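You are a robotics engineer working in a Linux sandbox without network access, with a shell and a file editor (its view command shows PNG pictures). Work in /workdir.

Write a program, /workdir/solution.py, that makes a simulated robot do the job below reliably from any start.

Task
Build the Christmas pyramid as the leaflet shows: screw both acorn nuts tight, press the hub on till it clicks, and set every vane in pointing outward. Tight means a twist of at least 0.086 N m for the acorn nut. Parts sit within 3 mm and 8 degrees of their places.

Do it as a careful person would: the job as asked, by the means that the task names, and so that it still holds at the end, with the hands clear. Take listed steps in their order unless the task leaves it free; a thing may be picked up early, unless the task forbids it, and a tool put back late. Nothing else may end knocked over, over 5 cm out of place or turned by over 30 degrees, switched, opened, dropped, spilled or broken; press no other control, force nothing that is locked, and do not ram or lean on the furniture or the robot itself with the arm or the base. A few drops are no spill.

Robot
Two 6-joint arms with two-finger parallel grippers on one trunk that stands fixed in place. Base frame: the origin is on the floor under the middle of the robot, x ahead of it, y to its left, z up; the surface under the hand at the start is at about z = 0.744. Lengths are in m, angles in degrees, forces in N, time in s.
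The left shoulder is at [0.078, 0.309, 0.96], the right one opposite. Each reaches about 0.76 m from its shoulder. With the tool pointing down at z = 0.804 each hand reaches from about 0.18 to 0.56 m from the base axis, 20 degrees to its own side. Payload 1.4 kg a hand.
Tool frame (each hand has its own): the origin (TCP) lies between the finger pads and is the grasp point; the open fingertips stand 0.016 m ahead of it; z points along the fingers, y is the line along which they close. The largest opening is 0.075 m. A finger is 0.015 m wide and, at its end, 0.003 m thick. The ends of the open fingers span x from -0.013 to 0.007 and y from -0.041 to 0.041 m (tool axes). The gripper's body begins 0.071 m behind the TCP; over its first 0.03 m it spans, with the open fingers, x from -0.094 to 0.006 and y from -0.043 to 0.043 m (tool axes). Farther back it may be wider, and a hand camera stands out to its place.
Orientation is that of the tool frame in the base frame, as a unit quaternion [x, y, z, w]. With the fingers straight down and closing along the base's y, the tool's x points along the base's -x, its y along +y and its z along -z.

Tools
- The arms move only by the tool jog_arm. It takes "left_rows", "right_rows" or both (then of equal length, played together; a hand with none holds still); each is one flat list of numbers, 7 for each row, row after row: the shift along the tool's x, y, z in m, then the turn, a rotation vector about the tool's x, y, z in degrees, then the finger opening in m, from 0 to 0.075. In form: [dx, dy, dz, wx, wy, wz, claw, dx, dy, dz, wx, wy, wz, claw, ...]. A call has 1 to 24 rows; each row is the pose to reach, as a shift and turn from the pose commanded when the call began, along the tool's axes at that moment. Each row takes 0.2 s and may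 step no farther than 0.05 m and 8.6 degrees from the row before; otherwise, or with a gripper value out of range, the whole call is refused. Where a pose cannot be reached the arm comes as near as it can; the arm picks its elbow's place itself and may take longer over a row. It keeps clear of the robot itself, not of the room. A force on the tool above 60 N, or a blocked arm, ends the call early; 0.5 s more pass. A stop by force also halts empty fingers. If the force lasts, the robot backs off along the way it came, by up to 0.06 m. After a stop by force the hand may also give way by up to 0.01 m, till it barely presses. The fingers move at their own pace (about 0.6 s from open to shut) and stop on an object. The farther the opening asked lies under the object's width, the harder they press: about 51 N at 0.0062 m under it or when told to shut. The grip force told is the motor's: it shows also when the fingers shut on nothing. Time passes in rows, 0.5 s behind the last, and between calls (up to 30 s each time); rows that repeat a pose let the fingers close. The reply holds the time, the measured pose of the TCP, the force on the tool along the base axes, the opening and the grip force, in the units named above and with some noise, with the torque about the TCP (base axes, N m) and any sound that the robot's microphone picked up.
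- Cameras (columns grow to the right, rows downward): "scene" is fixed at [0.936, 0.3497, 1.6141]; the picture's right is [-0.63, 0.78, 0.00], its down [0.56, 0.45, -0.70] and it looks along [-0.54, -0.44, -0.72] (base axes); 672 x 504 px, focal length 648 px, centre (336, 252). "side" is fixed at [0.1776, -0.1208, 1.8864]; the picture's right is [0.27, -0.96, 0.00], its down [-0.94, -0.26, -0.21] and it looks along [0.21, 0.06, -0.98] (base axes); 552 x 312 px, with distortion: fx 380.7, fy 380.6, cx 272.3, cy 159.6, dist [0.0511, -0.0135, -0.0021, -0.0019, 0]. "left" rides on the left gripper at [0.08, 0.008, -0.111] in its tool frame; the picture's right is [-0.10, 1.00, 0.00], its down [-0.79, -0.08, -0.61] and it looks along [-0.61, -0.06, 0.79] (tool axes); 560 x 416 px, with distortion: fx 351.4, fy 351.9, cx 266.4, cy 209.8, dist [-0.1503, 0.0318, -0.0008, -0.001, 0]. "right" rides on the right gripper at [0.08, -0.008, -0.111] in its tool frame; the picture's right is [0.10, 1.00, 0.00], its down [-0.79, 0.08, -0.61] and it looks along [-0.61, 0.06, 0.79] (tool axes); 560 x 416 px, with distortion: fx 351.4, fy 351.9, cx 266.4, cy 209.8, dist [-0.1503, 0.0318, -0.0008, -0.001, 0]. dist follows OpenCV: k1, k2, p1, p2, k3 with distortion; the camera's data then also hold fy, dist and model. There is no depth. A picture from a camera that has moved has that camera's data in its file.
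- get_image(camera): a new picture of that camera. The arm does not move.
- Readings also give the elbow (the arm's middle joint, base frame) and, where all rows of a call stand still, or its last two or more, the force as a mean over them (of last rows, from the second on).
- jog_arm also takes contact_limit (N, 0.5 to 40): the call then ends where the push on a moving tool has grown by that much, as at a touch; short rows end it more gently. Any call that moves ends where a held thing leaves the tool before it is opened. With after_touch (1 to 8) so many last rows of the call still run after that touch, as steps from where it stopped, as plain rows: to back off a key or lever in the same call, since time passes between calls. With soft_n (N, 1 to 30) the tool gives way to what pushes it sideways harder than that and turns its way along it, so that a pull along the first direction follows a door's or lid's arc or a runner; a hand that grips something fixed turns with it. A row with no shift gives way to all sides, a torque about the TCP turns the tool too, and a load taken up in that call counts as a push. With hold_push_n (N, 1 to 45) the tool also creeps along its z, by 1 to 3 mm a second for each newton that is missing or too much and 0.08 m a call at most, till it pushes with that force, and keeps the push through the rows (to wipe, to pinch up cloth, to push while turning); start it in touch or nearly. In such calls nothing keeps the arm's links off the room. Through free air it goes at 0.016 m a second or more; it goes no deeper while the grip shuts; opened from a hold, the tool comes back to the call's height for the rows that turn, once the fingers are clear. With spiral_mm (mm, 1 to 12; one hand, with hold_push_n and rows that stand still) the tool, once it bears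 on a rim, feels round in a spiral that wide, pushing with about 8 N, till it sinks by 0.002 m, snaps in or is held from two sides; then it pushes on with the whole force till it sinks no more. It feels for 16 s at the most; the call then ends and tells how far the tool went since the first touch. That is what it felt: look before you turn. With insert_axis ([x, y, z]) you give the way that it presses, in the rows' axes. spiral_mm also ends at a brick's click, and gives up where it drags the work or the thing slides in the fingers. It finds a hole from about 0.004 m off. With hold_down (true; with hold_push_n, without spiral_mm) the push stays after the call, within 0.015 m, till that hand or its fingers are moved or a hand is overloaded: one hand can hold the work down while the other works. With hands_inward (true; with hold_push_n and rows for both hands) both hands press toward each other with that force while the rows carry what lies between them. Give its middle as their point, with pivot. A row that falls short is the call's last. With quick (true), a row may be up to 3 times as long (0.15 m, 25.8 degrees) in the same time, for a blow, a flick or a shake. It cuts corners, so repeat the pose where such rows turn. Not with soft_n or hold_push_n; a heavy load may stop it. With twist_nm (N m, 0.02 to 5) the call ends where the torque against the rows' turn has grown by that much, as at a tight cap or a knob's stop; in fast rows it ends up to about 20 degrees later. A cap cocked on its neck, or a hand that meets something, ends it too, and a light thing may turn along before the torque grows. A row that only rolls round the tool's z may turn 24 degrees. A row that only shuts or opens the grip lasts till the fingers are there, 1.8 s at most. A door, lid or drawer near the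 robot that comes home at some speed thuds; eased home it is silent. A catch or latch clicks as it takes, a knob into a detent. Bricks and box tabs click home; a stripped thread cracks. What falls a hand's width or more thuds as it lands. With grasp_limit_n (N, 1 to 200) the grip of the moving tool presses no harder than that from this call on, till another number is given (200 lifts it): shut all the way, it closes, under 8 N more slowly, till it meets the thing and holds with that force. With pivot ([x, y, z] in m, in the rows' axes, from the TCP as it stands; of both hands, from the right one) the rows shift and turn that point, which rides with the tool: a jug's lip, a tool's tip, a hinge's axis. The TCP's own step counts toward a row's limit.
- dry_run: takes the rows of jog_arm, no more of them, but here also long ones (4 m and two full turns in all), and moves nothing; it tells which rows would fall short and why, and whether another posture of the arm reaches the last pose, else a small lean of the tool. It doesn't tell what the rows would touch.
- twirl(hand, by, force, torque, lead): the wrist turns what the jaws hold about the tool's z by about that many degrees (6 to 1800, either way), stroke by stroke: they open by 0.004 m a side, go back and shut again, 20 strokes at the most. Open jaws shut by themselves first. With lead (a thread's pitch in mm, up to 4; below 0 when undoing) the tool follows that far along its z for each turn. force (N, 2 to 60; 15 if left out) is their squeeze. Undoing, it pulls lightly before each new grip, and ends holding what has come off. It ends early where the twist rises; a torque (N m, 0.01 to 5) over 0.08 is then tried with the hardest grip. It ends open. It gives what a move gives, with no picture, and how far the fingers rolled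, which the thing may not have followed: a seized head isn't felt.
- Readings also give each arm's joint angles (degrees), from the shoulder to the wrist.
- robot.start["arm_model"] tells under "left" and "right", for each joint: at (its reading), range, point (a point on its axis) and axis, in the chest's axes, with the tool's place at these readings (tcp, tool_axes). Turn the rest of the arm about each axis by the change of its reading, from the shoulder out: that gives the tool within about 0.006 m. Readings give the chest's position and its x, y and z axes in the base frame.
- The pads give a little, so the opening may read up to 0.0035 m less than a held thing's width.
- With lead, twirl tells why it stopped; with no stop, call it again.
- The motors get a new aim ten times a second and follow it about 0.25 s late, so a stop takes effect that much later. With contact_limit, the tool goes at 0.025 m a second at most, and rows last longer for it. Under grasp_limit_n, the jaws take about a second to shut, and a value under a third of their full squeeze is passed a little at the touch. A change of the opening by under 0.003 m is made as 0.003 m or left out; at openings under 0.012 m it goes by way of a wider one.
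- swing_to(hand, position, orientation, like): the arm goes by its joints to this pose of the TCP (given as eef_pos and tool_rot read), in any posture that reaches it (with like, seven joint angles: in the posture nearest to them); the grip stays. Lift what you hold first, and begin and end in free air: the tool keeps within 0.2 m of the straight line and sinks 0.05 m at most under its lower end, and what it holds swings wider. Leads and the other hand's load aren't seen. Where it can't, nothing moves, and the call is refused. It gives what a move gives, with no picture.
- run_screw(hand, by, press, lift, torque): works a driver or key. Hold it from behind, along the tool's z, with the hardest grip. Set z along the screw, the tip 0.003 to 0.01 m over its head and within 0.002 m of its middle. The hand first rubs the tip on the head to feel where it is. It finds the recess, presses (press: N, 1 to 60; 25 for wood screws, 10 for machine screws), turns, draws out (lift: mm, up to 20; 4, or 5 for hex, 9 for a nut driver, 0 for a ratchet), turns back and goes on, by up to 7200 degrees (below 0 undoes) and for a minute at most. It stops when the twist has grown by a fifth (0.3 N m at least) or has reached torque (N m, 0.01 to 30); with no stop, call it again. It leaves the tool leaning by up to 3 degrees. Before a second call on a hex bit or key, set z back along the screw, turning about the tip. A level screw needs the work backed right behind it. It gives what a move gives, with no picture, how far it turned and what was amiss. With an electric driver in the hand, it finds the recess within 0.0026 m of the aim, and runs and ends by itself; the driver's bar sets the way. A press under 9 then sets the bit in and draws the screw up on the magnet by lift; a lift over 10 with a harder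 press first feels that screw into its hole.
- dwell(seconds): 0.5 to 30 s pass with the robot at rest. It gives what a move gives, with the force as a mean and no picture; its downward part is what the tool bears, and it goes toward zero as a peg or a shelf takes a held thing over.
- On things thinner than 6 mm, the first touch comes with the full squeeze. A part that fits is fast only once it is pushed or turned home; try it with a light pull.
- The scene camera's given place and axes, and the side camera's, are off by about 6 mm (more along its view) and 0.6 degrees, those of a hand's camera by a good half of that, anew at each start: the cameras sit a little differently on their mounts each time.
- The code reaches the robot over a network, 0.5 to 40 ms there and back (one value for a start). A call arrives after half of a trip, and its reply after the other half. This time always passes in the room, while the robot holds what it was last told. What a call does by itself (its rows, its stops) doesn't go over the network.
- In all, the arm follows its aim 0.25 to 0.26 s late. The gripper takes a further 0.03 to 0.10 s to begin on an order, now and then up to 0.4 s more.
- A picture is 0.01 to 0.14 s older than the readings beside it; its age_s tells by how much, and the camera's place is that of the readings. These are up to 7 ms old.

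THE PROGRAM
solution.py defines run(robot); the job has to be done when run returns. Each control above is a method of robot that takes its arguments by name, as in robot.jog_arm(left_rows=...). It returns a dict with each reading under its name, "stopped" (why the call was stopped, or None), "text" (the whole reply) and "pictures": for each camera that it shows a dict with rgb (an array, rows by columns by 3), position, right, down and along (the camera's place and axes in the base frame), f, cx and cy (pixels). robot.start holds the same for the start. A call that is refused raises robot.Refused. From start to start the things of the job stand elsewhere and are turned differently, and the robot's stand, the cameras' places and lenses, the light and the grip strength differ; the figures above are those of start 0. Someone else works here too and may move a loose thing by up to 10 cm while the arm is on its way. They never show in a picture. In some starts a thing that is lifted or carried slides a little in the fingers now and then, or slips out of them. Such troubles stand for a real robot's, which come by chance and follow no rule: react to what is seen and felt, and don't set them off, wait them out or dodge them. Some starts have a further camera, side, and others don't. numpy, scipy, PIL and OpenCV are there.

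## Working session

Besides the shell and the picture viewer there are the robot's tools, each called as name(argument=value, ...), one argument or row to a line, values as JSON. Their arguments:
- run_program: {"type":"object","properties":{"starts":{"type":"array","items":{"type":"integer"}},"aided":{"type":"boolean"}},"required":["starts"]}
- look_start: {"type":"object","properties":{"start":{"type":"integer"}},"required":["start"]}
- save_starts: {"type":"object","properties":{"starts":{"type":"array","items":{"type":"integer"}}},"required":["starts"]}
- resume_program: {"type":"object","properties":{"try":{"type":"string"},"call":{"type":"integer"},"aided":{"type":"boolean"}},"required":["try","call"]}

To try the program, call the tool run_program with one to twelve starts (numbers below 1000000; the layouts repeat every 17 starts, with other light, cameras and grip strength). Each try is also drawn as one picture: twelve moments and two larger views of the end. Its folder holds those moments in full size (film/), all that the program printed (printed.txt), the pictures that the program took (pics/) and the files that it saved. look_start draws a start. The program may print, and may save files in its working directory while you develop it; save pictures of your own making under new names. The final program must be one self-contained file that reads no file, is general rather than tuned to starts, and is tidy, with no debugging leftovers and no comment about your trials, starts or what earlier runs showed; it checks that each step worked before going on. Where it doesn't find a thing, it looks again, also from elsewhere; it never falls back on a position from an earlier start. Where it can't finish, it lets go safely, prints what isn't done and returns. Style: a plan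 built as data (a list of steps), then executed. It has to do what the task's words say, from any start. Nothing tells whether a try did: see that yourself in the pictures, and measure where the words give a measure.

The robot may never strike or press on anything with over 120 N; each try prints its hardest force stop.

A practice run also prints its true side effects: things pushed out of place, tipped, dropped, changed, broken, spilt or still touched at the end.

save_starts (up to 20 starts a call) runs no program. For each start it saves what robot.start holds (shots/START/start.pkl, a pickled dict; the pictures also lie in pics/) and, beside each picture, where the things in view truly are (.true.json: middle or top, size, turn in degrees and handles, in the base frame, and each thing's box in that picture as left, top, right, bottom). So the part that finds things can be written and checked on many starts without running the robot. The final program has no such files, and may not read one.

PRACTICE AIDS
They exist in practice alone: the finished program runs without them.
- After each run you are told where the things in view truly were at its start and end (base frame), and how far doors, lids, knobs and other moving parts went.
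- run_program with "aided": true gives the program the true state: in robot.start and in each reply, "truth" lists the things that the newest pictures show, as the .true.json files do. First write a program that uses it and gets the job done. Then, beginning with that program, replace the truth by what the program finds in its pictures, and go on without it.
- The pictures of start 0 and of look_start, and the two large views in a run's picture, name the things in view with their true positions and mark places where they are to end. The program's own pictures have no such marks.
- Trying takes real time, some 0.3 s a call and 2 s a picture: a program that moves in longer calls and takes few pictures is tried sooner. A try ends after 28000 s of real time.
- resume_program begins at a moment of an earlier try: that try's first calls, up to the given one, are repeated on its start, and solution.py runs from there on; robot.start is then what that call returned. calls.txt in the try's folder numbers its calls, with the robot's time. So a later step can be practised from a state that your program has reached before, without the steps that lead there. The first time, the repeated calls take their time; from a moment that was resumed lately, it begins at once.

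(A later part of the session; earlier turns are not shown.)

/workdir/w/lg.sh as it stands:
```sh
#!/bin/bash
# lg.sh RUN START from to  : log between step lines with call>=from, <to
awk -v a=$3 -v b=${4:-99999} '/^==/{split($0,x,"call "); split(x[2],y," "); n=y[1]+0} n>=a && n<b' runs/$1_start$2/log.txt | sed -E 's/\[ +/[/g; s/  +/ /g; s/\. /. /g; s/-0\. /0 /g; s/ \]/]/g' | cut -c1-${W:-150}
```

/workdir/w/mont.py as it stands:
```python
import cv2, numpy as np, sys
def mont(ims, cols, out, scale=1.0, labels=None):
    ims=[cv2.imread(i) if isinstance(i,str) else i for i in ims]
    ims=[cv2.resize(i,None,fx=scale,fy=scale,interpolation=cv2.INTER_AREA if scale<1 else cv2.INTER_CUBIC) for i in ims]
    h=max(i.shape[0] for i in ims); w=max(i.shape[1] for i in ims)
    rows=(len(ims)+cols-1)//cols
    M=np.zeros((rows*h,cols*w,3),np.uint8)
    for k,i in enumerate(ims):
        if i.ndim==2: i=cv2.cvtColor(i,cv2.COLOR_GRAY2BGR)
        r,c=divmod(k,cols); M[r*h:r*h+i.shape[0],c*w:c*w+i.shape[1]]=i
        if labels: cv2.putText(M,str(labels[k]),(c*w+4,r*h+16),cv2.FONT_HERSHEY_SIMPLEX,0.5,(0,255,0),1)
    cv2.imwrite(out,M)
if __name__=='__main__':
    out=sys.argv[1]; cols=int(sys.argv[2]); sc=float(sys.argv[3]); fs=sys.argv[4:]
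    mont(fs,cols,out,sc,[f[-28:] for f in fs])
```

```bash
cd /workdir && cat src/80_find.py src/90_job.py
```

```text
# ---------------------------------------------------------------------------
# Finding the kit and its loose parts.
# ---------------------------------------------------------------------------

def grid(xs, ys, step, z=0.0):
    return np.stack(np.meshgrid(np.arange(*xs, step), np.arange(*ys, step), z, indexing="ij"), axis=-1)[:, :, 0]


def peaks(values, window, count):
    """Indices of the highest local maxima of a map."""
    values = values.astype(np.float32)
    found = np.argwhere((values >= cv2.dilate(values, np.ones((window, window), np.uint8))) & (values > 0))
    return tuple(found[np.argsort(-values[tuple(found.T)])[:count]].T)


# Where to look: x and y on the board (mm), distance (m), steepness and swing (degrees).
FIRST_LOOKS = {"right": [(-30, -120, 0.36, 60, 0), (0, 0, 0.3, 50, 20)], "left": [(0, 90, 0.38, 60, 0)]}
SWEEPS = [[(-80, 190, 0.32, 75, -20), (20, 300, 0.32, 65, -30), (-70, 370, 0.32, 75, 20), (40, 380, 0.32, 60, 10)],
          [(60, 470, 0.32, 60, -20), (-120, 470, 0.32, 70, -20), (-170, 290, 0.32, 80, 0), (-150, 110, 0.32, 70, 20),
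           (90, 190, 0.34, 60, 20)],
          [(-120, -30, 0.32, 70, -20), (80, -80, 0.34, 60, -20), (-70, -200, 0.32, 70, 20), (60, -300, 0.32, 60, 0),
           (-90, -380, 0.32, 70, -20)]]


class Finder:
    CERTAIN, LIKELY, POSSIBLE = 0.63, 0.54, 0.42

    def __init__(self, bench, planner):
        self.bench, self.planner = bench, planner

    # The kit, from the fixed cameras.

    def kit_guesses(self, view, things):
        """Looks for the base's round rim, then turns the rest of the kit about it."""
        places = grid((0.2, 0.8), (-0.4, 0.4), 8 * MM, TABLE_HEIGHT + BOARD_THICKNESS * MM)
        rim, tangents = Rim((0, 0, BASE_TOP), BASE_RADIUS).edges(Z, 16 * MM)
        places = places[peaks(view.matches(places[:, :, None] + rim, tangents, 2.5).mean(axis=-1), 7, 8)]
        guesses = []
        for place in places:
            self.bench.kit.local = shift(place)
            outlines = [Outline(view, thing, things, 8) for thing in things]
            points = np.vstack([apply(o.thing.local, o.points) for o in outlines])
            tangents = np.vstack([o.tangents for o in outlines])
            turns = spin(np.radians(np.arange(-30, 31, 1.5)))
            poses = shift(place + grid((-0.008, 0.01), (-0.008, 0.01), 0.008).reshape(-1, 1, 3)) @ turns
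            scores = view.matches(apply(poses, points), apply(turns, tangents), 2.0).sum(axis=-1) / (len(points) + 30)
            guesses.append((scores.max() - np.median(scores), poses.reshape(-1, 4, 4)[np.argmax(scores)]))
        return [guess for _, guess in sorted(guesses, key=lambda entry: -entry[0])[:2]]

    def fit_kit(self, pictures):
        """Fits the kit to the fixed cameras' pictures. Tells whether it is there."""
        bench = self.bench
        views = [View(picture, Node(camera_pose(picture), spread(7, 0.5)), bench.robot_nodes() + [bench.trunk])
                 for picture in pictures]
        things, found = [bench.tray, bench.base] + bench.parts, []
        bench.kit.cov = spread((15, 15, 9), (0, 0, 1.5))
        for guess in [guess for view in views for guess in self.kit_guesses(view, things)]:
            bench.kit.local = guess
            fit = Fit(views, things, [bench.kit] + [view.camera for view in views], things)
            fit.search(200, 8).search(20, 3).refine()
            found.append((fit.quality, bench.kit.local))
            fit.undo()
            if fit.quality > 0.6:
                break
        quality, bench.kit.local = max(found, key=lambda entry: entry[0], default=(0, np.eye(4)))
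        return quality > 0.5

    def find_kit(self):
        robot = self.bench.robot
        names = [name for name in robot.start["pictures"] if name not in HANDS]
        if not self.fit_kit([robot.start["pictures"][name] for name in names]):
            self.bench.kit.local = shift(-Z)
            for hand in self.bench.hands:
                hand.glide(shift(0.05 * Z) @ hand.pose, step=12 * MM)
                self.planner.park(hand)
            if not self.fit_kit([robot.get_image(camera=name)["pictures"][name] for name in names]):
                raise Trouble("the kit is nowhere to be seen")

    # Loose parts, in views that are at hand.

    def bare(self, view):
        """Which pixels show the table, the board or the base, away from all that is known to be there."""
        bench = self.bench
        coarse = grid((4, view.size[0] + 4), (4, view.size[1] + 4), 8)[..., :2]
        rays, height = view.rays(coarse), view.camera.position[2] - bench.kit.position[2] - MM
        ends = view.camera.position + rays * height / np.maximum(-rays[:, 2:], 0.25)
        known = view.blockers + [thing for thing in bench.things if thing is not bench.base]
        bare = (view.visible(ends, known) & (rays[:, 2] < -0.35)).reshape(coarse.shape[:2])
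        bare = np.kron(bare.T, np.ones((8, 8), np.uint8))[:view.size[1], :view.size[0]]
        rims = view.pixels(apply(bench.base.pose, Outline(view, bench.base, []).points))[0].astype(int)
        bare[rims[:, 1], rims[:, 0]] = 0
        return cv2.erode(bare, np.ones((13, 13), np.uint8))

    def seeds(self, patch, views, bares):
        """Places where the views agree on a patch of this paint and size."""
        bench, step = self.bench, 4 * MM
        places = apply(bench.kit.pose, grid((-0.25, 0.18), (-0.56, 0.6), step))
        places[..., 2] = bench.floor(places) + 13 * MM
        total, count = np.zeros(places.shape[:2]), np.zeros(places.shape[:2])
        for view, bare in zip(views, bares):
            pixels, seen = view.pixels(places)
            columns, rows = pixels[seen].astype(int).T
            signs = view.painted(patch.paint) * bare if patch.paint else view.ringed(bare, patch.radius * MM, places[..., 2].mean())
            total[seen] += signs[rows, columns]
            count[seen] += 0.3 + 0.7 * bare[rows, columns]
        total, count = (cv2.GaussianBlur(a, (0, 0), 0.25 * patch.radius * MM / step) for a in (total, count))
        return places[peaks(total / (count + 0.7) - 0.03, 7, 14)]

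    def lies(self, part, seed, views):
        """The likeliest ways for a part to rest with its patch near the seed: standing, lying and leaning."""
        kind, bench = part.kind, self.bench
        own = spin(np.radians(np.arange(0, 360 / kind.folds, 12) if kind.folds else [0]))
        yaws = spin(np.radians(np.arange(0, 360, 30 if part.shape.radius < 0.05 else 12)))
        groups = [(own, 1), ([yaw @ pose(rot(np.r_[rest, 0] * DEG)) for rest in kind.rests for yaw in yaws], 2)]
        downhill = bench.downhill(seed, kind.patch.radius * MM + 4 * MM)
        if downhill is not None:
            groups.append(([pose(rot(np.cross(Z, downhill) * tilt * DEG)) @ turn for tilt in (15, 25, 35) for turn in own], 1))
        reach = max(8, 0.3 * kind.patch.radius) * MM
        shifts, likeliest = grid((-reach, reach + MM), (-reach, reach + MM), 2.6 * MM).reshape(-1, 1, 3), []
        for turns, count in groups:
            found = []
            for turn in turns:
                where, scores = bench.landed(part.shape, shift(seed) @ turn @ inverse(at(*kind.patch.point))), 0
                for view in views:
                    points, tangents = part.shape.edges(apply(inverse(where), view.camera.position), part.shape.radius / 9)
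                    scores += view.matches(apply(where, points) + shifts, apply(turn, tangents), 2.0).mean(axis=1)
                found.append((scores.max(), shift(shifts[np.argmax(scores), 0]) @ where))
            likeliest += [where for _, where in sorted(found, key=lambda entry: -entry[0])[:count]]
        return likeliest

    def examine(self, name, seed, views, guesses=()):
        """The part of this kind that best explains the edges round a seed, and how well it does."""
        bench, part = self.bench, Part(name, shift(seed))
        probes = seed + grid((-0.012, 0.013), (-0.012, 0.013), 0.012).reshape(-1, 3)
        worth = [view.visible(probes, view.blockers + bench.things).mean() / norm(view.camera.position - seed) for view in views]
        views = [views[k] for k in np.argsort(worth)[::-1][:3] if worth[k] > 0]
        if not views:
            return 0.0, part

        def fitted(where, cov, bonus):
            part.local = where
            fit = bench.measure(part, views, cov, tries=16)
            return fit.quality * fit.count / (fit.count + 10) + bonus, part.local, 3 * fit.covariance(part)

        found = [fitted(where, spread((4, 4, 2), (0.4, 0.4, 5)), 0.01) if where[2, 2] > 0.995
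                 else fitted(where, spread((4, 4, 3), (5, 5, 12)), -0.01) for where in self.lies(part, seed, views) + list(guesses)]
        merit, where, _ = max(found, key=lambda entry: entry[0])
        if merit > 0.3:
            found.append(fitted(where, spread(4, 10), -0.07))
        merit, part.local, part.cov = max(found, key=lambda entry: entry[0])
        if not part.kind.folds:
            part.local = part.local @ spin(heading(part.local[2, :3]))
        inside = self.planner.gaps_to(bench.parts + [bench.leaflet], apply(part.pose, part.dots), 0.0) < -MM
        return merit * (inside.mean() < 0.15), part

    def spot(self, views):
        """Adds the missing parts that these views show, and looks closer at what may be one."""
        bench, doubtful, bares = self.bench, [], [self.bare(view) for view in views]
        for name, kind in KINDS.items():
            for seed in self.seeds(kind.patch, views, bares) if bench.missing(name) else ():
                if bench.missing(name):
                    merit, part = self.examine(name, seed, views)
                    if merit > self.CERTAIN:
                        part.sure = part.tilt < 2 * DEG and name != "nut"
                        bench.parts.append(part)
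                    elif merit > self.POSSIBLE:
                        doubtful.append((merit, part))
        for _, part in sorted(doubtful, key=lambda entry: -entry[0]):
            if bench.missing(part.name) and all(norm(part.middle - other.middle) > 18 * MM for other in bench.parts):
                bench.parts.append(part)
                self.inspect(part)

    # Going to look.

    def view_of(self, target, distance, steep, swing, hands=None):
        """A view of the target from the hand that gets the best one, as a list."""
        options = [(hand, *self.planner.viewpoint(hand, target, distance, steep, swing)) for hand in hands or self.bench.hands]
        hand, tool, cost = min(options, key=lambda option: option[2] + 20 * norm(target - option[0].arm.foot))
        if cost == np.inf:
            return []
        hand.opening = OPEN
        self.planner.go(hand, tool)
        return [self.bench.look(hand)]

    def sweep(self, stops, hands=None):
        return [view for x, y, *how in stops for view in self.view_of(apply(self.bench.kit.pose, [x * MM, y * MM, 0]), *how, hands)]

    def inspect(self, part):
        """Looks at a loose part from two sides, and strikes it off if it is not there. Gives the views."""
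        target = apply(part.pose, np.array(part.kind.patch.point) * MM)
        views = [view for swing in (-40, 40) for view in self.view_of(target, 0.21 + 1.2 * part.shape.radius, 50, swing)]
        self.bench.parts.remove(part)
        merit, found = self.examine(part.name, target, views, [part.pose])
        if merit > self.LIKELY:
            found.sure = True
            self.bench.parts.append(found)
        return views

    def search(self, views):
        """Looks for all missing parts: in these views, then over more and more of the table."""
        for stops in [[]] + SWEEPS:
            if any(self.bench.missing(name) for name in KINDS):
                views = views[-2:] + self.sweep(stops)
                self.spot(views)

    def survey(self):
        """Finds the kit, lets each hand learn where it is from it, and finds the loose parts."""
        left, right = self.bench.hands
        self.find_kit()
        self.sweep(FIRST_LOOKS["right"], [right])
        self.spot(self.sweep(FIRST_LOOKS["left"] + SWEEPS[0], [left]))
        self.search([])


# ---------------------------------------------------------------------------
# The job: the leaflet as a list of steps, and how each kind of step is done.
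# ---------------------------------------------------------------------------

# A step: what is done, to which kind of part, and the part that takes it with the seats it has for it.
Step = namedtuple("Step", "action name host seats", defaults=(None, ()))


def make_plan():
    recesses = [at(side * RECESS_SPAN, 0, DISC_TOP - RECESS_DEPTH) for side in (-1, 1)]
    sockets = [spin(k * np.pi / 3) @ at(SOCKET_SPAN, 0, HUB_TOP - PEG) for k in range(6)]
    return [
        Step("set in", "carousel", "base", [at(0, 0, WASHER_TOP)]),
        Step("set in", "spruce", "carousel", recesses),
        Step("set in", "angel", "carousel", recesses),
        *[Step("set in", "tea light", "base", [at(x, y, BASE_TOP - CUP_DEPTH)]) for x, y in CUPS],
        *[Step("set in", "pillar", "base", [at(0, side * PILLAR_SPAN, BASE_TOP - TENON)]) for side in (-1, 1)],
        Step("set in", "beam", "base", [at(0, 0, BEAM_SEAT) @ spin(turn) for turn in (0, np.pi)]),
        *[Step("set in", "nut", "pillar", [at(0, 0, NUT_SEAT + THREAD_LENGTH)]), Step("screw tight", "nut")] * 2,
        Step("set in", "hub", "carousel", [at(0, 0, SPINDLE_TOP - HUB_BORE)]),
        Step("press home", "hub"),
        *[Step("set in", "vane", "hub", sockets)] * 6,
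    ]


class Job:
    ATTEMPTS = 6
    EASY, HARD = 4.0, 5.0
    RUNNING_TORQUE, TIGHT_READING = 0.05, 0.165

    def __init__(self, robot):
        self.bench = Bench(robot)
        self.planner = Planner(self.bench)
        self.finder = Finder(self.bench, self.planner)
        self.handler = Handler(self.bench, self.planner)

    def carry_out(self, plan):
        """Works through the plan. Gives the steps that are left undone."""
        actions = {"set in": self.set_in, "screw tight": self.screw_tight, "press home": self.press_home}
        for number, step in enumerate(plan):
            for attempt in range(self.ATTEMPTS):
                try:
                    self.free_hands()
                    actions[step.action](step, attempt)
                    break
                except Trouble as trouble:
                    print(f"{step.action} {step.name}: {trouble}")
            else:
                return plan[number:]
        return []

    def free_hands(self):
        """Puts what is still held back where it came from."""
        handler = self.handler
        if handler.hold and handler.hold.hand.held:
            handler.put_down(handler.origin)
        elif handler.hold:
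            handler.let_go()

    def take_stock(self, name):
        """Makes sure of every loose part whose place is in doubt, and that one of this kind is at hand."""
        bench = self.bench
        for _ in range(12):
            doubtful = [part for part in bench.parts if not (part.sure or part.seat)]
            if not doubtful:
                break
            views = self.finder.inspect(doubtful[0])
            if bench.missing(doubtful[0].name):
                self.finder.search(views)
        if not bench.loose(name):
            self.finder.search([])
        if not bench.loose(name):
            raise Trouble(f"no {name} is to be seen")

    # Setting a part in.

    def free_seats(self, step):
        seats = [Node(local, parent=host) for host in self.bench.built(step.host) for local in step.seats]
        taken = [part.seat.position for part in self.bench.parts if part.seat]
        return [seat for seat in seats if all(norm(seat.position - other) > 9 * MM for other in taken)]

    def set_in(self, step, attempt):
        seats = self.free_seats(step)
        for _ in range(6):
            self.take_stock(step.name)
            if any(self.accept(part, seat) for part in self.bench.loose(step.name) for seat in seats):
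                return
            part = self.take(step.name, seats, 0.1 * attempt)
            if part:
                break
        else:
            raise Trouble(f"the {step.name} cannot be brought to its seat")
        hand, seat = self.handler.hold.hand, self.handler.insert(seats)
        stroke = self.handler.arc(part.position, -part.kind.twist * DEG) if part.kind.twist else ()
        if len(stroke):
            hand.follow(stroke, twist_nm=2 * self.RUNNING_TORQUE)
        self.handler.let_go(seat.parent)
        view = self.bench.look(hand)
        self.bench.follow(seat.parent, view)
        if self.bench.measure(part, [view], spread(1.5, 2)).quality < 0.5 or not self.accept(part, seat):
            part.fix_to(None)
            raise Trouble(f"the {part.name} is not seen in its seat")

    @staticmethod
    def accept(part, seat):
        """Counts a part as built in if it sits in the seat."""
        if part.sits_in(seat):
            part.local, part.parent, part.seat = inverse(seat.parent.pose) @ part.home(seat), seat.parent, seat
        return part.seat is seat

    def take(self, name, seats, trust):
        """Picks up a part in a hold that serves a seat. Failing that, makes one move toward such a hold."""
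        handler, host, starts = self.handler, seats[0].parent, []
        parts = sorted(self.bench.loose(name), key=lambda part: norm(part.position[:2]))
        ends = handler.seat_costs(parts[0], [seat.pose for seat in seats]).min(axis=1, keepdims=True)
        for part in parts:
            starts.append(handler.start_costs(part).min(axis=1, keepdims=True))
            if (starts[-1] + ends).min() < self.EASY:
                break
        starts = np.concatenate(starts, axis=1)
        cost, (hold, index) = (starts + ends).min(), handler.cheapest(parts[0], starts + ends)
        if cost > self.HARD and host.name in ROTOR:
            angles = np.radians(np.arange(-180, 180, 30))
            ends = np.concatenate([handler.seat_costs(parts[0], [seats[0].pose]) for _ in self.rotor_at(angles)], axis=1)
            bearings = np.array([heading(seat.local[:3, 3]) for seat in seats])
            turns = np.array([min(wrapped(angle + bearings[0] - bearings), key=abs) for angle in angles])
            costs = (starts.min(axis=1, keepdims=True) + ends).min(axis=(0, 2, 3, 4)) + 0.3 * np.abs(turns)
            if costs.min() < cost - 1:
                return self.turn_rotor(turns[np.argmin(costs)], host)
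        if cost < np.inf:
            handler.pick(parts[index], hold, trust)
            return parts[index]
        part = parts[handler.cheapest(parts[0], starts)[1]]
        hold, where = handler.stopover(part, ends.min(axis=1, keepdims=True))
        handler.pick(part, hold, trust)
        return handler.put_down(where)

    def rotor_at(self, angles):
        """Pictures the carousel, with all that rides on it, turned by each of these angles."""
        carousel = self.bench.built("carousel")[0]
        before = carousel.local
        for angle in angles:
            carousel.local = before @ spin(angle)
            yield angle
        carousel.local = before

    def turn_rotor(self, angle, host):
        """Turns the carousel by this angle, or a good share of it, holding any part that rides on it."""
        handler, carousel = self.handler, self.bench.built("carousel")[0]
        for turn in (angle, angle / 2, angle / 4):
            options = []
            for part in [part for part in self.bench.parts if part.rides_on(host)]:
                costs, samples = np.zeros(2), np.linspace(0, turn, int(abs(turn) / (35 * DEG)) + 2)
                for _ in self.rotor_at(samples):
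                    costs = np.maximum(handler.costs(part, [part.pose], 0, costs < np.inf).T, costs.T).T
                options.append((part, costs))
            part, costs = min(options, key=lambda option: option[1].min())
            if costs.min() < np.inf:
                break
        else:
            raise Trouble("the carousel cannot be turned")
        hold = handler.cheapest(part, costs)[0]
        self.bench.follow(host, handler.reach_for(part, hold))
        handler.close_on(part, hold, 15)
        angles = turn * np.sin(np.linspace(0, np.pi / 2, int(abs(turn) / (4 * DEG)) + 4)[1:]) ** 2
        hold.hand.glide(*[part.pose @ hold.tool for _ in self.rotor_at(angles)], step=15 * MM)
        carousel.local = carousel.local @ spin(turn)
        handler.let_go()
        self.bench.follow(host, self.bench.look(hold.hand))

    # Screwing a nut down.

    def turning_hold(self, nut):
        """A hold from which the hand can turn far clockwise, and how far."""
        costs = self.handler.costs(nut, [nut.pose], 0)
        worst = np.maximum.accumulate(np.concatenate([np.roll(costs, k, axis=3) for k in range(14)], axis=1), axis=1)
        spans = np.radians(nut.kind.yaws[:14])
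        worst += 12 / np.maximum(spans, 1e-3)[:, None, None, None]
        if worst.min() > 100:
            raise Trouble("no hand can turn the nut")
        hold, index = self.handler.cheapest(nut, worst)
        return hold, spans[index]

    def screw_tight(self, step, attempt):
        bench, handler = self.bench, self.handler
        nut = max(bench.built(step.name), key=lambda part: part.seat.local[2, 3])
        hold, span = self.turning_hold(nut)
        hand, torque = hold.hand, self.RUNNING_TORQUE

        def postures(start, end, step):
            angles = np.linspace(start, end, int(abs(end - start) / (step * DEG)) + 2)[1:]
            return hand.solve(nut.pose @ spin(-angles) @ hold.tool)[0]

        def turned():
            return wrapped(-heading((inverse(nut.pose) @ hand.pose @ inverse(hold.tool))[:3, 0]) - span / 2) + span / 2

        bench.follow(nut, handler.reach_for(nut, hold))
        handler.close_on(nut, hold, 14)
        for stroke in range(int(10 * 2 * np.pi / span)):
            ran_free = hand.follow(postures(0, span, 8), twist_nm=torque)
            hand.jaws(hold.grip.width * MM + 12 * MM)
            hand.anchor()
            nut.local[2, 3] = max(nut.local[2, 3] - THREAD_PITCH * MM * turned() / (2 * np.pi), NUT_SEAT * MM)
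            hand.follow(postures(turned(), 0, 8))
            if stroke % 3 == 0 or not ran_free:
                bench.follow(nut, bench.look(hand))
            hand.glide(nut.pose @ hold.tool)
            handler.squeeze(nut, 280 * torque if ran_free else 35)
            if not ran_free:
                if self.twist(hand, postures(0, min(span, 50 * DEG), 2)):
                    handler.let_go()
                    nut.seat.local = nut.local
                    return
                torque = min(torque + 0.015, 0.1)
        raise Trouble("the nut does not get tight")

    def twist(self, hand, postures):
        """Turns on through these postures till the torque shows that the nut is tight."""
        readings = [0.0, 0.0]
        for joints in postures:
            hand.follow([joints])
            readings.append(hand.torque[2])
            if np.mean(readings[-3:]) > self.TIGHT_READING:
                return True
        return False

    # Pressing the hub on.

    def press_home(self, step, attempt):
        """Presses on the middle of the hub with the fingertips, harder and harder, till it is heard to catch."""
        bench, hub, options = self.bench, self.bench.built(step.name)[0], []
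        turns = holds_on(hub.kind)[0][0, :, np.abs(LEANS) < 50, :3, :3].reshape(-1, 3, 3)
        tips = np.where(turns[:, 2, :1] < 0, [FINGER[0, 1], 0, 15], [FINGER[0, 2], 0, 15]) * MM
        tools = pose(turns, apply(hub.pose, HUB_TOP * MM * Z)) @ shift(-tips)
        for hand in bench.hands:
            costs = sum(self.planner.costs(hand, shift(up * Z) @ tools, 4 * MM, hub) for up in (0, LIFT)) / 2
            for k in np.argsort(costs)[:min(np.sum(costs < np.inf), 80)]:
                options.append((costs[k] + norm(hand.strain(hand.solve(tools[k])[0], -40 * Z)[3:]) / (5 * DEG), k, hand))
        if not options:
            raise Trouble("no hand reaches the hub")
        _, k, hand = min(options, key=lambda option: option[0])
        hand.opening = 4 * MM
        self.planner.go(hand, shift(LIFT * Z) @ tools[k])
        bench.follow(hub, bench.look(hand))
        tool = pose(turns[k], apply(hub.pose, HUB_TOP * MM * Z)) @ shift(-tips[k])
        hand.glide(shift(15 * MM * Z) @ tool, shift(-2 * MM * Z) @ tool, step=2 * MM)
        heard = ""
        for force in (8, 14, 20, 25, 30, 35, 40, 44, 48):
            hand.press(-force * Z, np.cross(turns[k] @ (tips[k] - PAD), -force * Z), rows=1)
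            heard += hand.heard
            if "snap" in heard or "click" in heard or norm(hand.pose[:3, 3] - tool[:3, 3]) > 14 * MM:
                break
        for force in (8, 0):
            hand.press(-force * Z, rows=1)
        hand.glide(shift(LIFT * Z) @ hand.pose)
        bench.follow(hub, bench.look(hand))
        if "snap" not in heard and "click" not in heard:
            raise Trouble("the hub was not heard to click")


def run(robot):
    job, undone = Job(robot), make_plan()
    try:
        job.finder.survey()
        undone = job.carry_out(undone)
        job.free_hands()
        for hand in job.bench.hands:
            job.planner.park(hand)
    except Trouble as trouble:
        print(f"Stopped: {trouble}.")
    print("Not done: " + ", ".join(f"{step.action} {step.name}" for step in undone) if undone else "The pyramid is built.")
```

```bash
cd /workdir && cat w/dbg.py w/harness.py w/sub.py; cat solution.py; cat w/crop.py
```

```text
from harness import *
import harness
T0=time.time(); CUR=[None]
def hooks():
    sys.stdout=open('log.txt','w',buffering=1)
    L=Bench.look
    def look(s,hand):
        b=hand.pose; b0=s.base.pose; v=L(s,hand); v.n=s.robot.n; d=tw(difference(hand.pose,b)); e=tw(difference(s.base.pose,b0))[[0,1,5]]
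        print('  look',s.robot.n,hand.side[0],'q %.2f'%v.quality,np.round(d,1),'base',np.round(e,1),'LOOK?' if v.quality<.5 else ''); return v
    Bench.look=look
    M=Bench.measure
    def measure(s,part,views,*a,**k):
        b=part.local; f=M(s,part,views,*a,**k); who=sys._getframe(1).f_code.co_name
        if who!='fitted': print('  %s'%who,part.name,'q %.2f'%f.quality,f.count,np.round(tw(difference(part.local,b)),1)); snap(s,views[-1])
        return f
    Bench.measure=measure
    F=Bench.follow
    def follow(s,part,view):
        b=part.local; r=F(s,part,view)
        if part in s.parts: print('  follow',part.name,np.round(tw(difference(part.local,b)),1),np.round(part.local[:3,3]/MM,1)); snap(s,view)
        return r
    Bench.follow=follow
    def wrap(cls,name,before=None,after=None):
        f=getattr(cls,name)
        def g(s,*a,**k):
            if before: before(s,*a,**k)
            r=f(s,*a,**k)
            if after: after(r,s,*a,**k)
            return r
        setattr(cls,name,g)
    kp=lambda b,p:'%s %s tilt %.0f'%(p.name,np.round(apply(inverse(b.kit.pose),p.position)/MM),p.tilt/DEG)
    wrap(Finder,'examine',after=lambda r,s,*a:r[0]>.42 and print('  examine %.2f'%r[0],kp(s.bench,r[1])))
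    wrap(Finder,'inspect',lambda s,p,*a:print(' inspect',kp(s.bench,p)),lambda r,s,p,*a:[snap(s.bench,v) for v in r])
    wrap(Finder,'spot',after=lambda r,s,V:[snap(s.bench,v) for v in V])
    def ch(s,p,c):
        who=sys._getframe(2).f_code.co_name; i=np.unravel_index(np.argmin(c),c.shape)
        if who!='pick': print(' choose',who,p.name,'LR'[i[0]],'pose',i[1],'grip',i[2],'yaw',p.kind.yaws[i[3]],'lean',LEANS[i[4]],'cost %.1f'%c.min())
    wrap(Handler,'cheapest',ch)
    wrap(Handler,'squeeze',after=lambda r,s,p,f:st(s.hold.hand,'  grip %d %s'%(s.bench.robot.n,np.round(tw(difference(s.hold.hand.pose,p.pose@s.hold.tool)),1))))
    wrap(Handler,'poise',after=lambda r,s,t:print('  poised',s.bench.robot.n,np.round(tw(difference(s.hold.hand.held.pose,t@s.hold.hand.held.local)),1)))
    wrap(Handler,'lower',after=lambda r,s,t:st(s.hold.hand,'  lowered %d %s %s'%(s.bench.robot.n,r,np.round(tw(difference(s.hold.hand.pose,t)),1))))
    wrap(Handler,'put_down',lambda s,w:print(' put_down',np.round(apply(inverse(s.bench.kit.pose),w[:3,3])/MM),np.round(w[:3,2],2)))
    def si(r,p,seat):
        d=tw(difference(p.pose,p.home(seat)))
        if norm(d[:3])<25: print('  sits' if r else '  SITS NOT',np.round(d,1))
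    wrap(Part,'sits_in',after=si)
    def fo(r,h,path,free=False,**k):
        who=sys._getframe(2).f_code.co_name
        if who=='twist' or 'twist_nm' in k: st(h,'  %s %d j6 %.1f'%(who,h.robot.n,h.joints[5]/DEG))
    wrap(Hand,'follow',after=fo)
    def step(J,stp,attempt):
        n=J.bench.robot.n; print('==',stp.action,stp.name,'attempt',attempt,'call',n,'t %.0f'%max(h.reply['t'] for h in J.bench.hands),'wall %.0f cpu %.0f'%(time.time()-T0,time.process_time()))
        pickle.dump((J.bench,getattr(J,'k',0)),open(f'ck_{n}.pkl','wb'))
    def done(r,J,*a): J.k=getattr(J,'k',0)+1
    for n in('set_in','screw_tight','press_home'): wrap(Job,n,step,done)
def full(robot,limit=99):
    hooks(); mp=sol.make_plan; sol.make_plan=lambda:mp()[:limit]
    try: sol.run(Rob(robot))
    except Exception: traceback.print_exc(file=sys.stdout)
    print('END wall %.0f cpu %.0f'%(time.time()-T0,time.process_time()))
def resume(robot,f,limit=99):
    hooks(); b,k=restore(robot,f); J=mkjob(b); J.k=k
    try:
        for h in b.hands: h.note(robot.start)
        print('undone',len(J.carry_out(make_plan()[k:k+limit])))
    except Exception: traceback.print_exc(file=sys.stdout)
    print('END wall %.0f cpu %.0f'%(time.time()-T0,time.process_time())); return J
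"""dev harness: builds sol.py from src, wraps the robot, checkpoints"""
import glob,sys,os,pickle,time,json,types,traceback
sys.path.insert(0,'/workdir/w')
sol=types.ModuleType('sol'); sys.modules['sol']=sol
for _f in sorted(glob.glob('/workdir/src/*.py')): exec(compile(open(_f).read(),_f,'exec'),sol.__dict__)
from sol import *
from truth import truth
from mont import mont
np.set_printoptions(suppress=True,precision=2,linewidth=200)
_s=open('/workdir/w/dev.py').read(); exec(_s[_s.index('def draw'):])
def kitpose(T):
    g=lambda n:np.array([t['centre'] for t in T if n in t['name']])
    v=g('vane');p=g('pillar');b=g('beam'); u=p.mean(0)-v.mean(0); a=np.arctan2(u[1],u[0])-np.arctan2(0.59,0.112)
    R=rot(a*Z); return pose(R,np.vstack([v,p,b]).mean(0)-R@np.array([(-23.9*6+88*2-160)/9+1,(-260*6+660)/9,(25.7*6+73*2+13)/9])*MM)
REAL=[None]
class Rob:
    def __init__(s,r): REAL[0]=r; s.n=0
    def __getstate__(s): return dict(n=s.n)
    def __setstate__(s,d): s.__dict__.update(d)
    def __getattr__(s,k):
        a=getattr(REAL[0],k)
        if k in('start','Refused'): return a
        def f(**kw):
            s.n+=1; r=a(**kw)
            odd=[l for l in r.get('text','').split('\n') if l and not l.startswith(('left_','right_','chest','t:','left joints allow','right joints allow'))]
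            if odd and k!='get_image': print('  !!',s.n,k,odd)
            return r
        return f
def _vs(v): d=dict(v.__dict__); return dict(picture=dict(rgb=v.rgb.astype(np.uint8),f=v.focal[0],fy=v.focal[1],cx=v.centre[0]+.5,cy=v.centre[1]+.5,dist=v.lens),camera=v.camera,blockers=v.blockers,quality=d.get('quality',0))
def _vl(v,d): View.__init__(v,d['picture'],d['camera'],d['blockers']); v.quality=d['quality']
View.__getstate__=_vs; View.__setstate__=_vl
def ck(obj,n): pickle.dump(obj,open(f'ck_{n}.pkl','wb')); print('CHECKPOINT',n)
def hook_look():
    L=Bench.look
    def look(s,hand,*a,**k):
        b=hand.pose; b0=s.base.pose; v=L(s,hand,*a,**k); print('  look',s.robot.n,hand.side,'q %.2f'%v.quality,tw(difference(hand.pose,b)),'base',tw(difference(s.base.pose,b0))[[0,1,5]]); v.n=s.robot.n; return v
    Bench.look=look
    M=Bench.measure
    def measure(s,part,views,*a,**k):
        b=part.local; f=M(s,part,views,*a,**k); print('  measure',part.name,'q %.2f'%f.quality,f.count,tw(difference(part.local,b))); snap(s,views[-1]); return f
    Bench.measure=measure
def snap(b,v,tag=''):
    n=getattr(v,'n',0); th=[b.tray,b.base]+b.parts
    cv2.imwrite(f'o{n:04d}{tag}.jpg',draw(v,th,s=1.5,gamma=.8),[1,90])
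    pickle.dump((v,[(t.name,t.pose) for t in th]),open(f'v{n:04d}{tag}.pkl','wb'))
def seed(b,T,extra=()):
    K=b.kit.local=kitpose(T); c=spread(1,1)
    add=lambda n,w:b.parts.append(Part(n,w,c))
    add('beam',K@shift(np.array(BATTENS)*MM))
    for p in RACK_PEGS: add('vane',K@shift(np.array(p)*MM))
    for p in STAND_HOLES: add('pillar',K@shift(np.array(p)*MM))
    for t in T:
        for n in('tea light','angel','spruce','carousel'):
            if n in t['name']: add(n,pose(rot(Z*(t['yaw']+90)*DEG),[*t['centre'][:2],K[2,3]-.012*(t['foot_top_z'][0]<K[2,3]-.006)]))
    for n,p,y in extra: add(n,K@shift(np.array(p)*MM)@spin(y*DEG))
def st(h,tag=''): print(tag,'w %.1f'%(h.width/MM),'g',h.reply[h.side+'_grip_force'],'F',h.force,'T',h.torque)
class _Any:
    def __new__(c,*a): return object.__new__(c)
class _U(pickle.Unpickler):
    def find_class(s,m,n): return _Any if n in('Kind','Grip','Hold') else super().find_class(m,n)
def restore(robot,f):
    REAL[0]=robot; o=_U(open('/workdir/runs/'+f,'rb')).load(); b=o[0] if isinstance(o,tuple) else o.bench
    for p in b.parts: q=Part(p.name,p.local,p.cov); p.kind,p.shape,p.dots=q.kind,q.shape,q.dots; [setattr(p,k,v) for k,v in q.__dict__.items() if not hasattr(p,k)]
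    b.base.shape=base_shape(); b.tray.shape=tray_shape()
    for h in b.hands:
        h.update_nodes(); h.berth=pose(DOWN, h.arm.foot * [1, 1.35, 1] + [0.21, 0, 0.08]); h.parked_nodes=h.nodes(h.solve(h.berth)[0])
    return o
def hook_follow():
    F=Hand.follow
    def follow(s,path,free=False,**k):
        q0,b0=s.joints,s.drag.copy(); r=F(s,path,free,**k)
        if free and r:
            with open('moves.pkl','ab') as f: pickle.dump(dict(side=s.side,q0=q0,aim=path[-1],q=s.joints,bias=b0,lead=s.lead,n=len(path),over=s.overhang(s.joints),held=s.held and s.held.name,J=s.arm.jacobian(s.joints),last=path[-1]-path[max(len(path)-3,0)]),f)
        return r
    Hand.follow=follow

def mkjob(b):
    J=Job.__new__(Job); J.bench=b; J.planner=Planner(b); J.finder=Finder(b,J.planner); J.handler=Handler(b,J.planner); return J
import glob
def sub(f,a,b,n=1):
    f=glob.glob(f'/workdir/src/{f}*')[0] if isinstance(f,int) else f
    s=open(f).read(); assert a in s,(f,a); open(f,'w').write(s.replace(a,b) if n==0 else s.replace(a,b,n))
def block(f,a,z,b):
    f=glob.glob(f'/workdir/src/{f}*')[0] if isinstance(f,int) else f
    s=open(f).read(); i=s.index(a); j=s.index(z,i+1) if z else len(s); open(f,'w').write(s[:i]+b+s[j:])
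import sys; sys.path.insert(0,'/workdir/w')
import dbg
def run(robot): dbg.full(robot)
"""crop.py cols size RUN.START:N:name[:k] ...   zoomed crops round a part with the current model"""
from harness import *
def load(run,n):
    r,s=run.split('.'); v,th=pickle.load(open('/workdir/runs/%03d_start%s/v%04d.pkl'%(int(r),s,int(n)),'rb'))
    nodes=[Node(p,shape=tray_shape() if m=='tray' else base_shape(),name=m) if m in('tray','base') else Node(p,shape=KINDS[m].shape,name=m) for m,p in th]
    return v,nodes
def crop(v,node,nodes,size=300,r=None,tag='',dots=True):
    c=v.pixels(node.middle[None])[0][0]; r=r or 1.25*node.shape.radius*v.focal[0]/norm(node.middle-v.camera.position); s=size/(2*r)
    im=cv2.warpAffine((255*(v.rgb/255)**.8)[...,::-1].astype(np.float32),np.array([[s,0,size/2-s*c[0]],[0,s,size/2-s*c[1]]]),(size,size),flags=cv2.INTER_CUBIC).clip(0,255).astype(np.uint8).copy()
    o=Outline(v,node,nodes)
    if len(o.points) and dots:
        for p,q in zip(o.projected()[0],o.support()): cv2.circle(im,tuple(np.round((p-c)*s+size/2).astype(int)),1,(0,255,0) if q>.4 else (255,255,0),-1)
    cv2.putText(im,tag,(3,13),0,.45,(0,255,255),1); return im
def sheet(ims,cols):
    while len(ims)%cols: ims.append(ims[0]*0)
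    cv2.imwrite('/workdir/w/a.png',np.vstack([np.hstack(ims[k:k+cols]) for k in range(0,len(ims),cols)]))
def nearest(v,nodes,name): return min([n for n in nodes if n.name==name],key=lambda n:norm(n.middle-apply(v.camera.pose,[0,0,.16])))
if __name__=='__main__':
    ims=[]
    for a in sys.argv[4:]:
        run,ns=a.split(':')
        for n in ns.split(','):
            v,nodes=load(run,n); ims.append(crop(v,nearest(v,nodes,sys.argv[3].replace('_',' ')),nodes,int(sys.argv[2]),tag=run+':'+n))
    sheet(ims,int(sys.argv[1]))
```

```bash
cd /workdir && grep -H "left the tool\|slipped" runs/0[23]*/log.txt runs/0[23]*/printed.txt 2>/dev/null | cut -c1-220 | head -20; grep -H "^END" runs/031*/log.txt; nproc; cat w/tr.sh w/ls.sh; cat w/t23.py
```

```text
runs/025_start22/log.txt:  !! 254 jog_arm ['stopped in row 4 (left hand): the held thing left the tool; the commanded pose is now the measured one']
runs/027_start22/log.txt:  !! 322 jog_arm ['stopped in row 7 (left hand): the held thing left the tool; the commanded pose is now the measured one']
runs/027_start22/log.txt:  !! 360 jog_arm ['stopped in row 8 (left hand): the held thing left the tool; the commanded pose is now the measured one']
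runs/031_start35/log.txt:  !! 286 jog_arm ['stopped in row 10 (right hand): the held thing left the tool; the commanded pose is now the measured one']
runs/031_start35/log.txt:set in beam: the beam slipped out of the fingers
runs/031_start34/log.txt:END wall 3425 cpu 153
runs/031_start35/log.txt:END wall 1050 cpu 69
runs/031_start36/log.txt:END wall 1296 cpu 82
runs/031_start37/log.txt:END wall 2665 cpu 122
runs/031_start39/log.txt:END wall 1252 cpu 64
runs/031_start40/log.txt:END wall 1612 cpu 78
runs/031_start42/log.txt:END wall 1506 cpu 72
runs/031_start43/log.txt:END wall 2926 cpu 106
runs/031_start44/log.txt:END wall 1555 cpu 87
runs/031_start46/log.txt:END wall 3381 cpu 99
runs/031_start47/log.txt:END wall 488 cpu 88
runs/031_start48/log.txt:END wall 68 cpu 11
2
#!/bin/bash
# troubles of a run
for d in runs/$1_start*; do echo "### $d"; awk '/^==/{s=$0} /^(set in|screw tight|press home|check|Stopped|Not done|Traceback|The pyr|END|[A-Za-z]*Error)/{ sub(/== /,"",s); split(s,a,"call "); split(a[2],b," "); print "  @" b[1], substr($0,1,110)}' $d/log.txt; done
#!/bin/bash
w/lg.sh "$@" | grep -v "^ look\|poised" | sed -E 's/ g [0-9].*//' | cut -c1-${W:-105}
from harness import *
def why(J,h,part,where,rise=LIFT,top=6):
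    local,c0=holds_on(part.kind); b=J.bench; P=J.planner; out=[]
    for i in np.argwhere(c0<np.inf):
        i=tuple(i); g=part.kind.grips[i[0]]; T=where@local[i]
        if T[2,2]>.1 or abs(T[2,1])>.42: continue
        st=np.array([T,shift(rise*Z)@T,T@at(0,0,-g.back)]); q,room=h.solve(st)
        if room.min()<-25*DEG: continue
        cen,gp=P.gaps(h,q,g.opening*MM,b.other(h).parked_nodes,part); k=np.unravel_index(gp.argmin(),gp.shape)
        out.append((min(room.min()/DEG-2.5,gp.min()/MM),g.point,part.kind.yaws[i[1]],LEANS[i[2]],'room',room/DEG,'gap %.1f'%(gp.min()/MM),tuple(map(int,k)),np.round(q[0]/DEG)))
    for o in sorted(out,key=lambda e:-e[0])[:top]: print('  ',h.side,*o[1:])
if __name__=='__main__':
  for a in sys.argv[1:]:
    s,n=a.split(':'); b,V=restore(None,f'found{s}.pkl'); J=mkjob(b); print(a,b.kit.position,heading(b.kit.pose[:3,0])/DEG)
    for p in b.loose(n):
        c=J.handler.costs(p,[p.pose]).min(axis=(1,2,3,4)); print(p.position*1000,apply(inverse(b.kit.pose),p.position)/MM,b.kit.pose[:3,:3].T@p.axis,c)
        if c.min()>6:
            for h in b.hands: why(J,h,p,p.pose,top=3)
```

```bash
cd /workdir && cat w/mock.py; grep "^==" runs/031_start34/log.txt | cut -c1-90
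```

```text
from harness import *
class Mock:
    Refused=RuntimeError
    def __init__(s,b): s.b=b; s.q={h.side:h.joints for h in b.hands}; s.c={h.side:h.command for h in b.hands}; s.w={h.side:h.width for h in b.hands}; s.t=0; s.turn=0
    def rep(s,stopped=None):
        r=dict(t=s.t,stopped=stopped,text='t: snap')
        for h in s.b.hands:
            T=h.arm.forward(s.q[h.side]); j=np.zeros(7); j[h.arm.moving]=s.q[h.side]/DEG
            r.update({h.side+k:v for k,v in {'_eef_pos':T[:3,3],'_tool_rot':Rotation.from_matrix(T[:3,:3]).as_quat(),'_joint angles':j,'_gripper_width':s.w[h.side],'_ft_force':[0,0,0],'_wrist_torque':[0,0,.2],'_grip_force':0}.items()})
        return r
    def jog_arm(s,**k):
        for h in s.b.hands:
            if h.side+'_rows' in k:
                R=np.array(k[h.side+'_rows']).reshape(-1,7); s.t+=.5+.2*len(R); Ts=s.c[h.side]@pose(rot(R[:,3:6]*DEG),R[:,:3]); q,room=h.arm.solve(Ts)
                if room.min()<0: print('   MOCK unreachable',q[room.argmin()]/DEG)
                s.c[h.side]=Ts[-1]; e=q[-1]-s.q[h.side]
                if not s.pressing: 
                    for qq in q: e=qq-s.q[h.side]; s.q[h.side]=qq-np.clip(e,-h.friction(qq),h.friction(qq))
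                s.w[h.side]=R[-1,6] or s.J.handler.hold.grip.width*MM-MM
                if 'twist_nm' in k:
                    s.turn+=len(R)*7.8
                    if s.turn>2300: s.turn=0; return s.rep('torque')
        return s.rep()
    pressing=False
    def swing_to(s,hand,position,orientation): s.c[hand]=pose(Rotation.from_quat(orientation).as_matrix(),position); return s.rep()
    def get_image(s,camera): return s.rep()
    def dwell(s,seconds): s.t+=seconds; return s.rep()
P0=Hand.press
def pr(h,*a,**k): REAL[0].pressing=True; r=P0(h,*a,**k); REAL[0].pressing=False; return r
Hand.press=pr
Bench.look=lambda s,h:s.robot.get_image(camera=h.side)
Bench.measure=lambda *a,**k:types.SimpleNamespace(quality=.8,count=100)
Bench.follow=lambda *a:1
def insp(s,p):
    t=apply(p.pose,np.array(p.kind.patch.point)*MM); v=[v for sw in(-40,40) for v in s.view_of(t,.21+1.2*p.shape.radius,50,sw)]; p.sure=True
    if getattr(p,'moved',0) and p.tilt<45*DEG: p.local=s.bench.landed(p.shape,pose(tilt_onto(p.axis,Z)@p.local[:3,:3],p.position))
    p.moved=1
    if not p.kind.folds: p.local=p.local@spin(heading(p.local[2,:3]))
    if len(v)<2: print('  few views',p.name)
    return v
Finder.inspect=insp
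S0=Part.sits_in
def si(p,seat):
    r=S0(p,seat); d=difference(p.pose,p.home(seat))
    return norm(d[:3])<.006
Part.sits_in=si
C0=Handler.cheapest; out=[]
def ch(s,p,c):
    if sys._getframe(1).f_code.co_name=='pick' or c.min()==np.inf: return C0(s,p,c)
    i=np.unravel_index(np.argmin(c),c.shape); out.append('%s%s:%s%d/%.1f'%({'stopover':'STOP-','turn_rotor':'TURN-','turning_hold':'span%d-'%(15*i[1])}.get(sys._getframe(1).f_code.co_name,''),p.name[:3],'LR'[i[0]],LEANS[i[4]],c.min())); return C0(s,p,c)
Handler.cheapest=ch
def main(s):
    b,V=restore(None,f'found{s}.pkl'); J=mkjob(b); M=REAL[0]=Mock(b); M.J=J; t=time.process_time(); out.clear(); b.robot.n=0
    plan=[st for st in make_plan() if not b.missing(st.name)]
    und=J.carry_out(plan); print(s,'UNDONE %d'%len(und) if und else 'ok','cpu %.0f t %.0f calls %d'%(time.process_time()-t,M.t,b.robot.n),' '.join(out),flush=True)
if __name__=='__main__':
    for s in sys.argv[1:]: main(s)
== set in carousel attempt 0 call 22 t 46 wall 69 cpu 12
== set in spruce attempt 0 call 62 t 133 wall 150 cpu 17
== set in angel attempt 0 call 82 t 174 wall 196 cpu 21
== set in tea light attempt 0 call 102 t 219 wall 258 cpu 28
== set in tea light attempt 1 call 190 t 394 wall 550 cpu 35
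== set in tea light attempt 0 call 222 t 468 wall 648 cpu 38
== set in tea light attempt 0 call 244 t 510 wall 703 cpu 40
== set in tea light attempt 0 call 263 t 548 wall 753 cpu 42
== set in pillar attempt 0 call 284 t 592 wall 813 cpu 44
== set in pillar attempt 0 call 305 t 639 wall 869 cpu 46
== set in beam attempt 0 call 326 t 678 wall 914 cpu 48
== set in nut attempt 0 call 354 t 737 wall 990 cpu 50
== screw tight nut attempt 0 call 373 t 778 wall 1050 cpu 53
== set in nut attempt 0 call 476 t 1009 wall 1513 cpu 56
== set in nut attempt 1 call 492 t 1045 wall 1549 cpu 57
== screw tight nut attempt 0 call 513 t 1081 wall 1600 cpu 60
== set in hub attempt 0 call 623 t 1322 wall 2100 cpu 63
== press home hub attempt 0 call 640 t 1351 wall 2137 cpu 65
== set in vane attempt 0 call 652 t 1369 wall 2170 cpu 66
== set in vane attempt 0 call 682 t 1434 wall 2290 cpu 69
== set in vane attempt 0 call 704 t 1480 wall 2360 cpu 72
== set in vane attempt 2 call 842 t 1767 wall 2891 cpu 97
== set in vane attempt 0 call 869 t 1820 wall 2973 cpu 113
== set in vane attempt 0 call 889 t 1864 wall 3033 cpu 121
== set in vane attempt 1 call 913 t 1920 wall 3112 cpu 124
== set in vane attempt 2 call 959 t 2030 wall 3241 cpu 140
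== set in vane attempt 3 call 980 t 2071 wall 3287 cpu 144
== set in vane attempt 4 call 1000 t 2110 wall 3333 cpu 147
== set in vane attempt 5 call 1019 t 2147 wall 3378 cpu 150
```

```bash
cd /workdir && for f in runs/025_start22 runs/027_start22 runs/031_start35; do echo "# $f"; grep -B4 -A1 "left the tool" $f/log.txt | cut -c1-130; done; ls runs/031_start34 | grep -v "^[ov]0\|ck_"; df -h . | tail -1
```

```text
# runs/025_start22
stroke 4 n 248 z -7.27 [-0.21 -0.    0.    0.32  0.21 -0.15] w 21.8 g 16.7 F [-0.6 -0.5  1.2] T [-0.02  0.    0.  ]
stroke 4 n 249 z -7.36 [-0.26  1.18  0.   -0.09  0.05  0.17] w 21.8 g 16.3 F [-2.   0.3  2.3] T [-0.02 -0.03  0.03]
  look 252 right q 0.80 [ 0.02  0.12  0.06 -0.01  0.01 -0.01] base [ 0.14  0.09 -0.03]
  measure nut q 0.79 16 [-0.05  1.05  0.43 -0.09 -0.01  0.  ]
  !! 254 jog_arm ['stopped in row 4 (left hand): the held thing left the tool; the commanded pose is now the measured one']
stroke 5 n 254 z -10.81 [-0.05  5.5   0.    1.67 -0.2  -0.13] w 0.0 g 41.5 F [1.2 0.2 1.2] T [0.01 0.02 0.03]
# runs/027_start22
  look 319 left q 0.79 [-0.26 -0.18  0.   -0.07  0.01  0.01] base [ 0.11 -0.13 -0.22]
  measure nut q 0.82 55 [-0.14  0.1  -0.45 -0.02 -0.02  0.  ]
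[  1.69  73.36 139.  ]
stroke 2 n 321 z -6.75 [ 2.77 -2.37 -0.38] lag 0.76 w 22.2 g 8.8 F [ 3.5 -2.1  0.9] T [-0.03  0.02  0.09]
  !! 322 jog_arm ['stopped in row 7 (left hand): the held thing left the tool; the commanded pose is now the measured one']
stroke 2 n 322 z -6.75 [-2.   -7.47  0.77] lag 46.58 w 0.0 g 14.3 F [ 1.2 -2.3 -0.1] T [0.   0.03 0.  ]
--
press 16 [ 0.81  2.26 -1.62  1.12 -0.25  0.04] w 52.6 g 35.7 F [ 0.4  0.4 16.2] T [ 0.04 -0.01 -0.02]
press 22 [-0.17  3.53 -3.62  1.47 -0.06  0.05] w 52.6 g 35.8 F [ 0.1  0.5 20.7] T [-0.05  0.    0.  ]
  !! 359 jog_arm ['heard: snap']
press 28 [-0.71  4.44 -8.26  2.11  0.65  0.06] w 52.6 g 35.3 F [ 0.4 -0.4 25.4] T [-0.02 -0.02  0.03]
  !! 360 jog_arm ['stopped in row 8 (left hand): the held thing left the tool; the commanded pose is now the measured one']
press 36 [-12.94  47.02 -82.92  16.28   4.32  -0.11] w 30.8 g 2.8 F [ 0.5 -0.4  1.9] T [0.04 0.04 0.06]
# runs/031_start35
 choose take beam R pose 0 grip 0 yaw 90 lean -14 cost 1.2
  look 281 r q 0.74 [ 0.9  2.1 -0.8  0.4 -0.3 -0.1] base [1.1 0.  0.1] 
  pick beam q 0.88 206 [-0.8  0.3 -0.3  0.  -0.  -0. ]
  grip 284 [-0.4 -0.6  0.6 -0.   0.1 -0.2] w 24.6 g 29.1 F [0.6 0.5 0.5] T [0.04 0.   0.01]
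  !! 286 jog_arm ['stopped in row 10 (right hand): the held thing left the tool; the commanded pose is now the measured one']
set in beam: the beam slipped out of the fingers
calls.txt
film
film.png
log.txt
o1002.jpg
o1009.jpg
o1011.jpg
o1017.jpg
o1021.jpg
o1028.jpg
o1031.jpg
o1039.jpg
pics
printed.txt
solution.py
v1002.pkl
v1009.pkl
v1011.pkl
v1017.pkl
v1021.pkl
v1028.pkl
v1031.pkl
v1039.pkl
/dev/vda        252G  4.3G   77G   6% /
```

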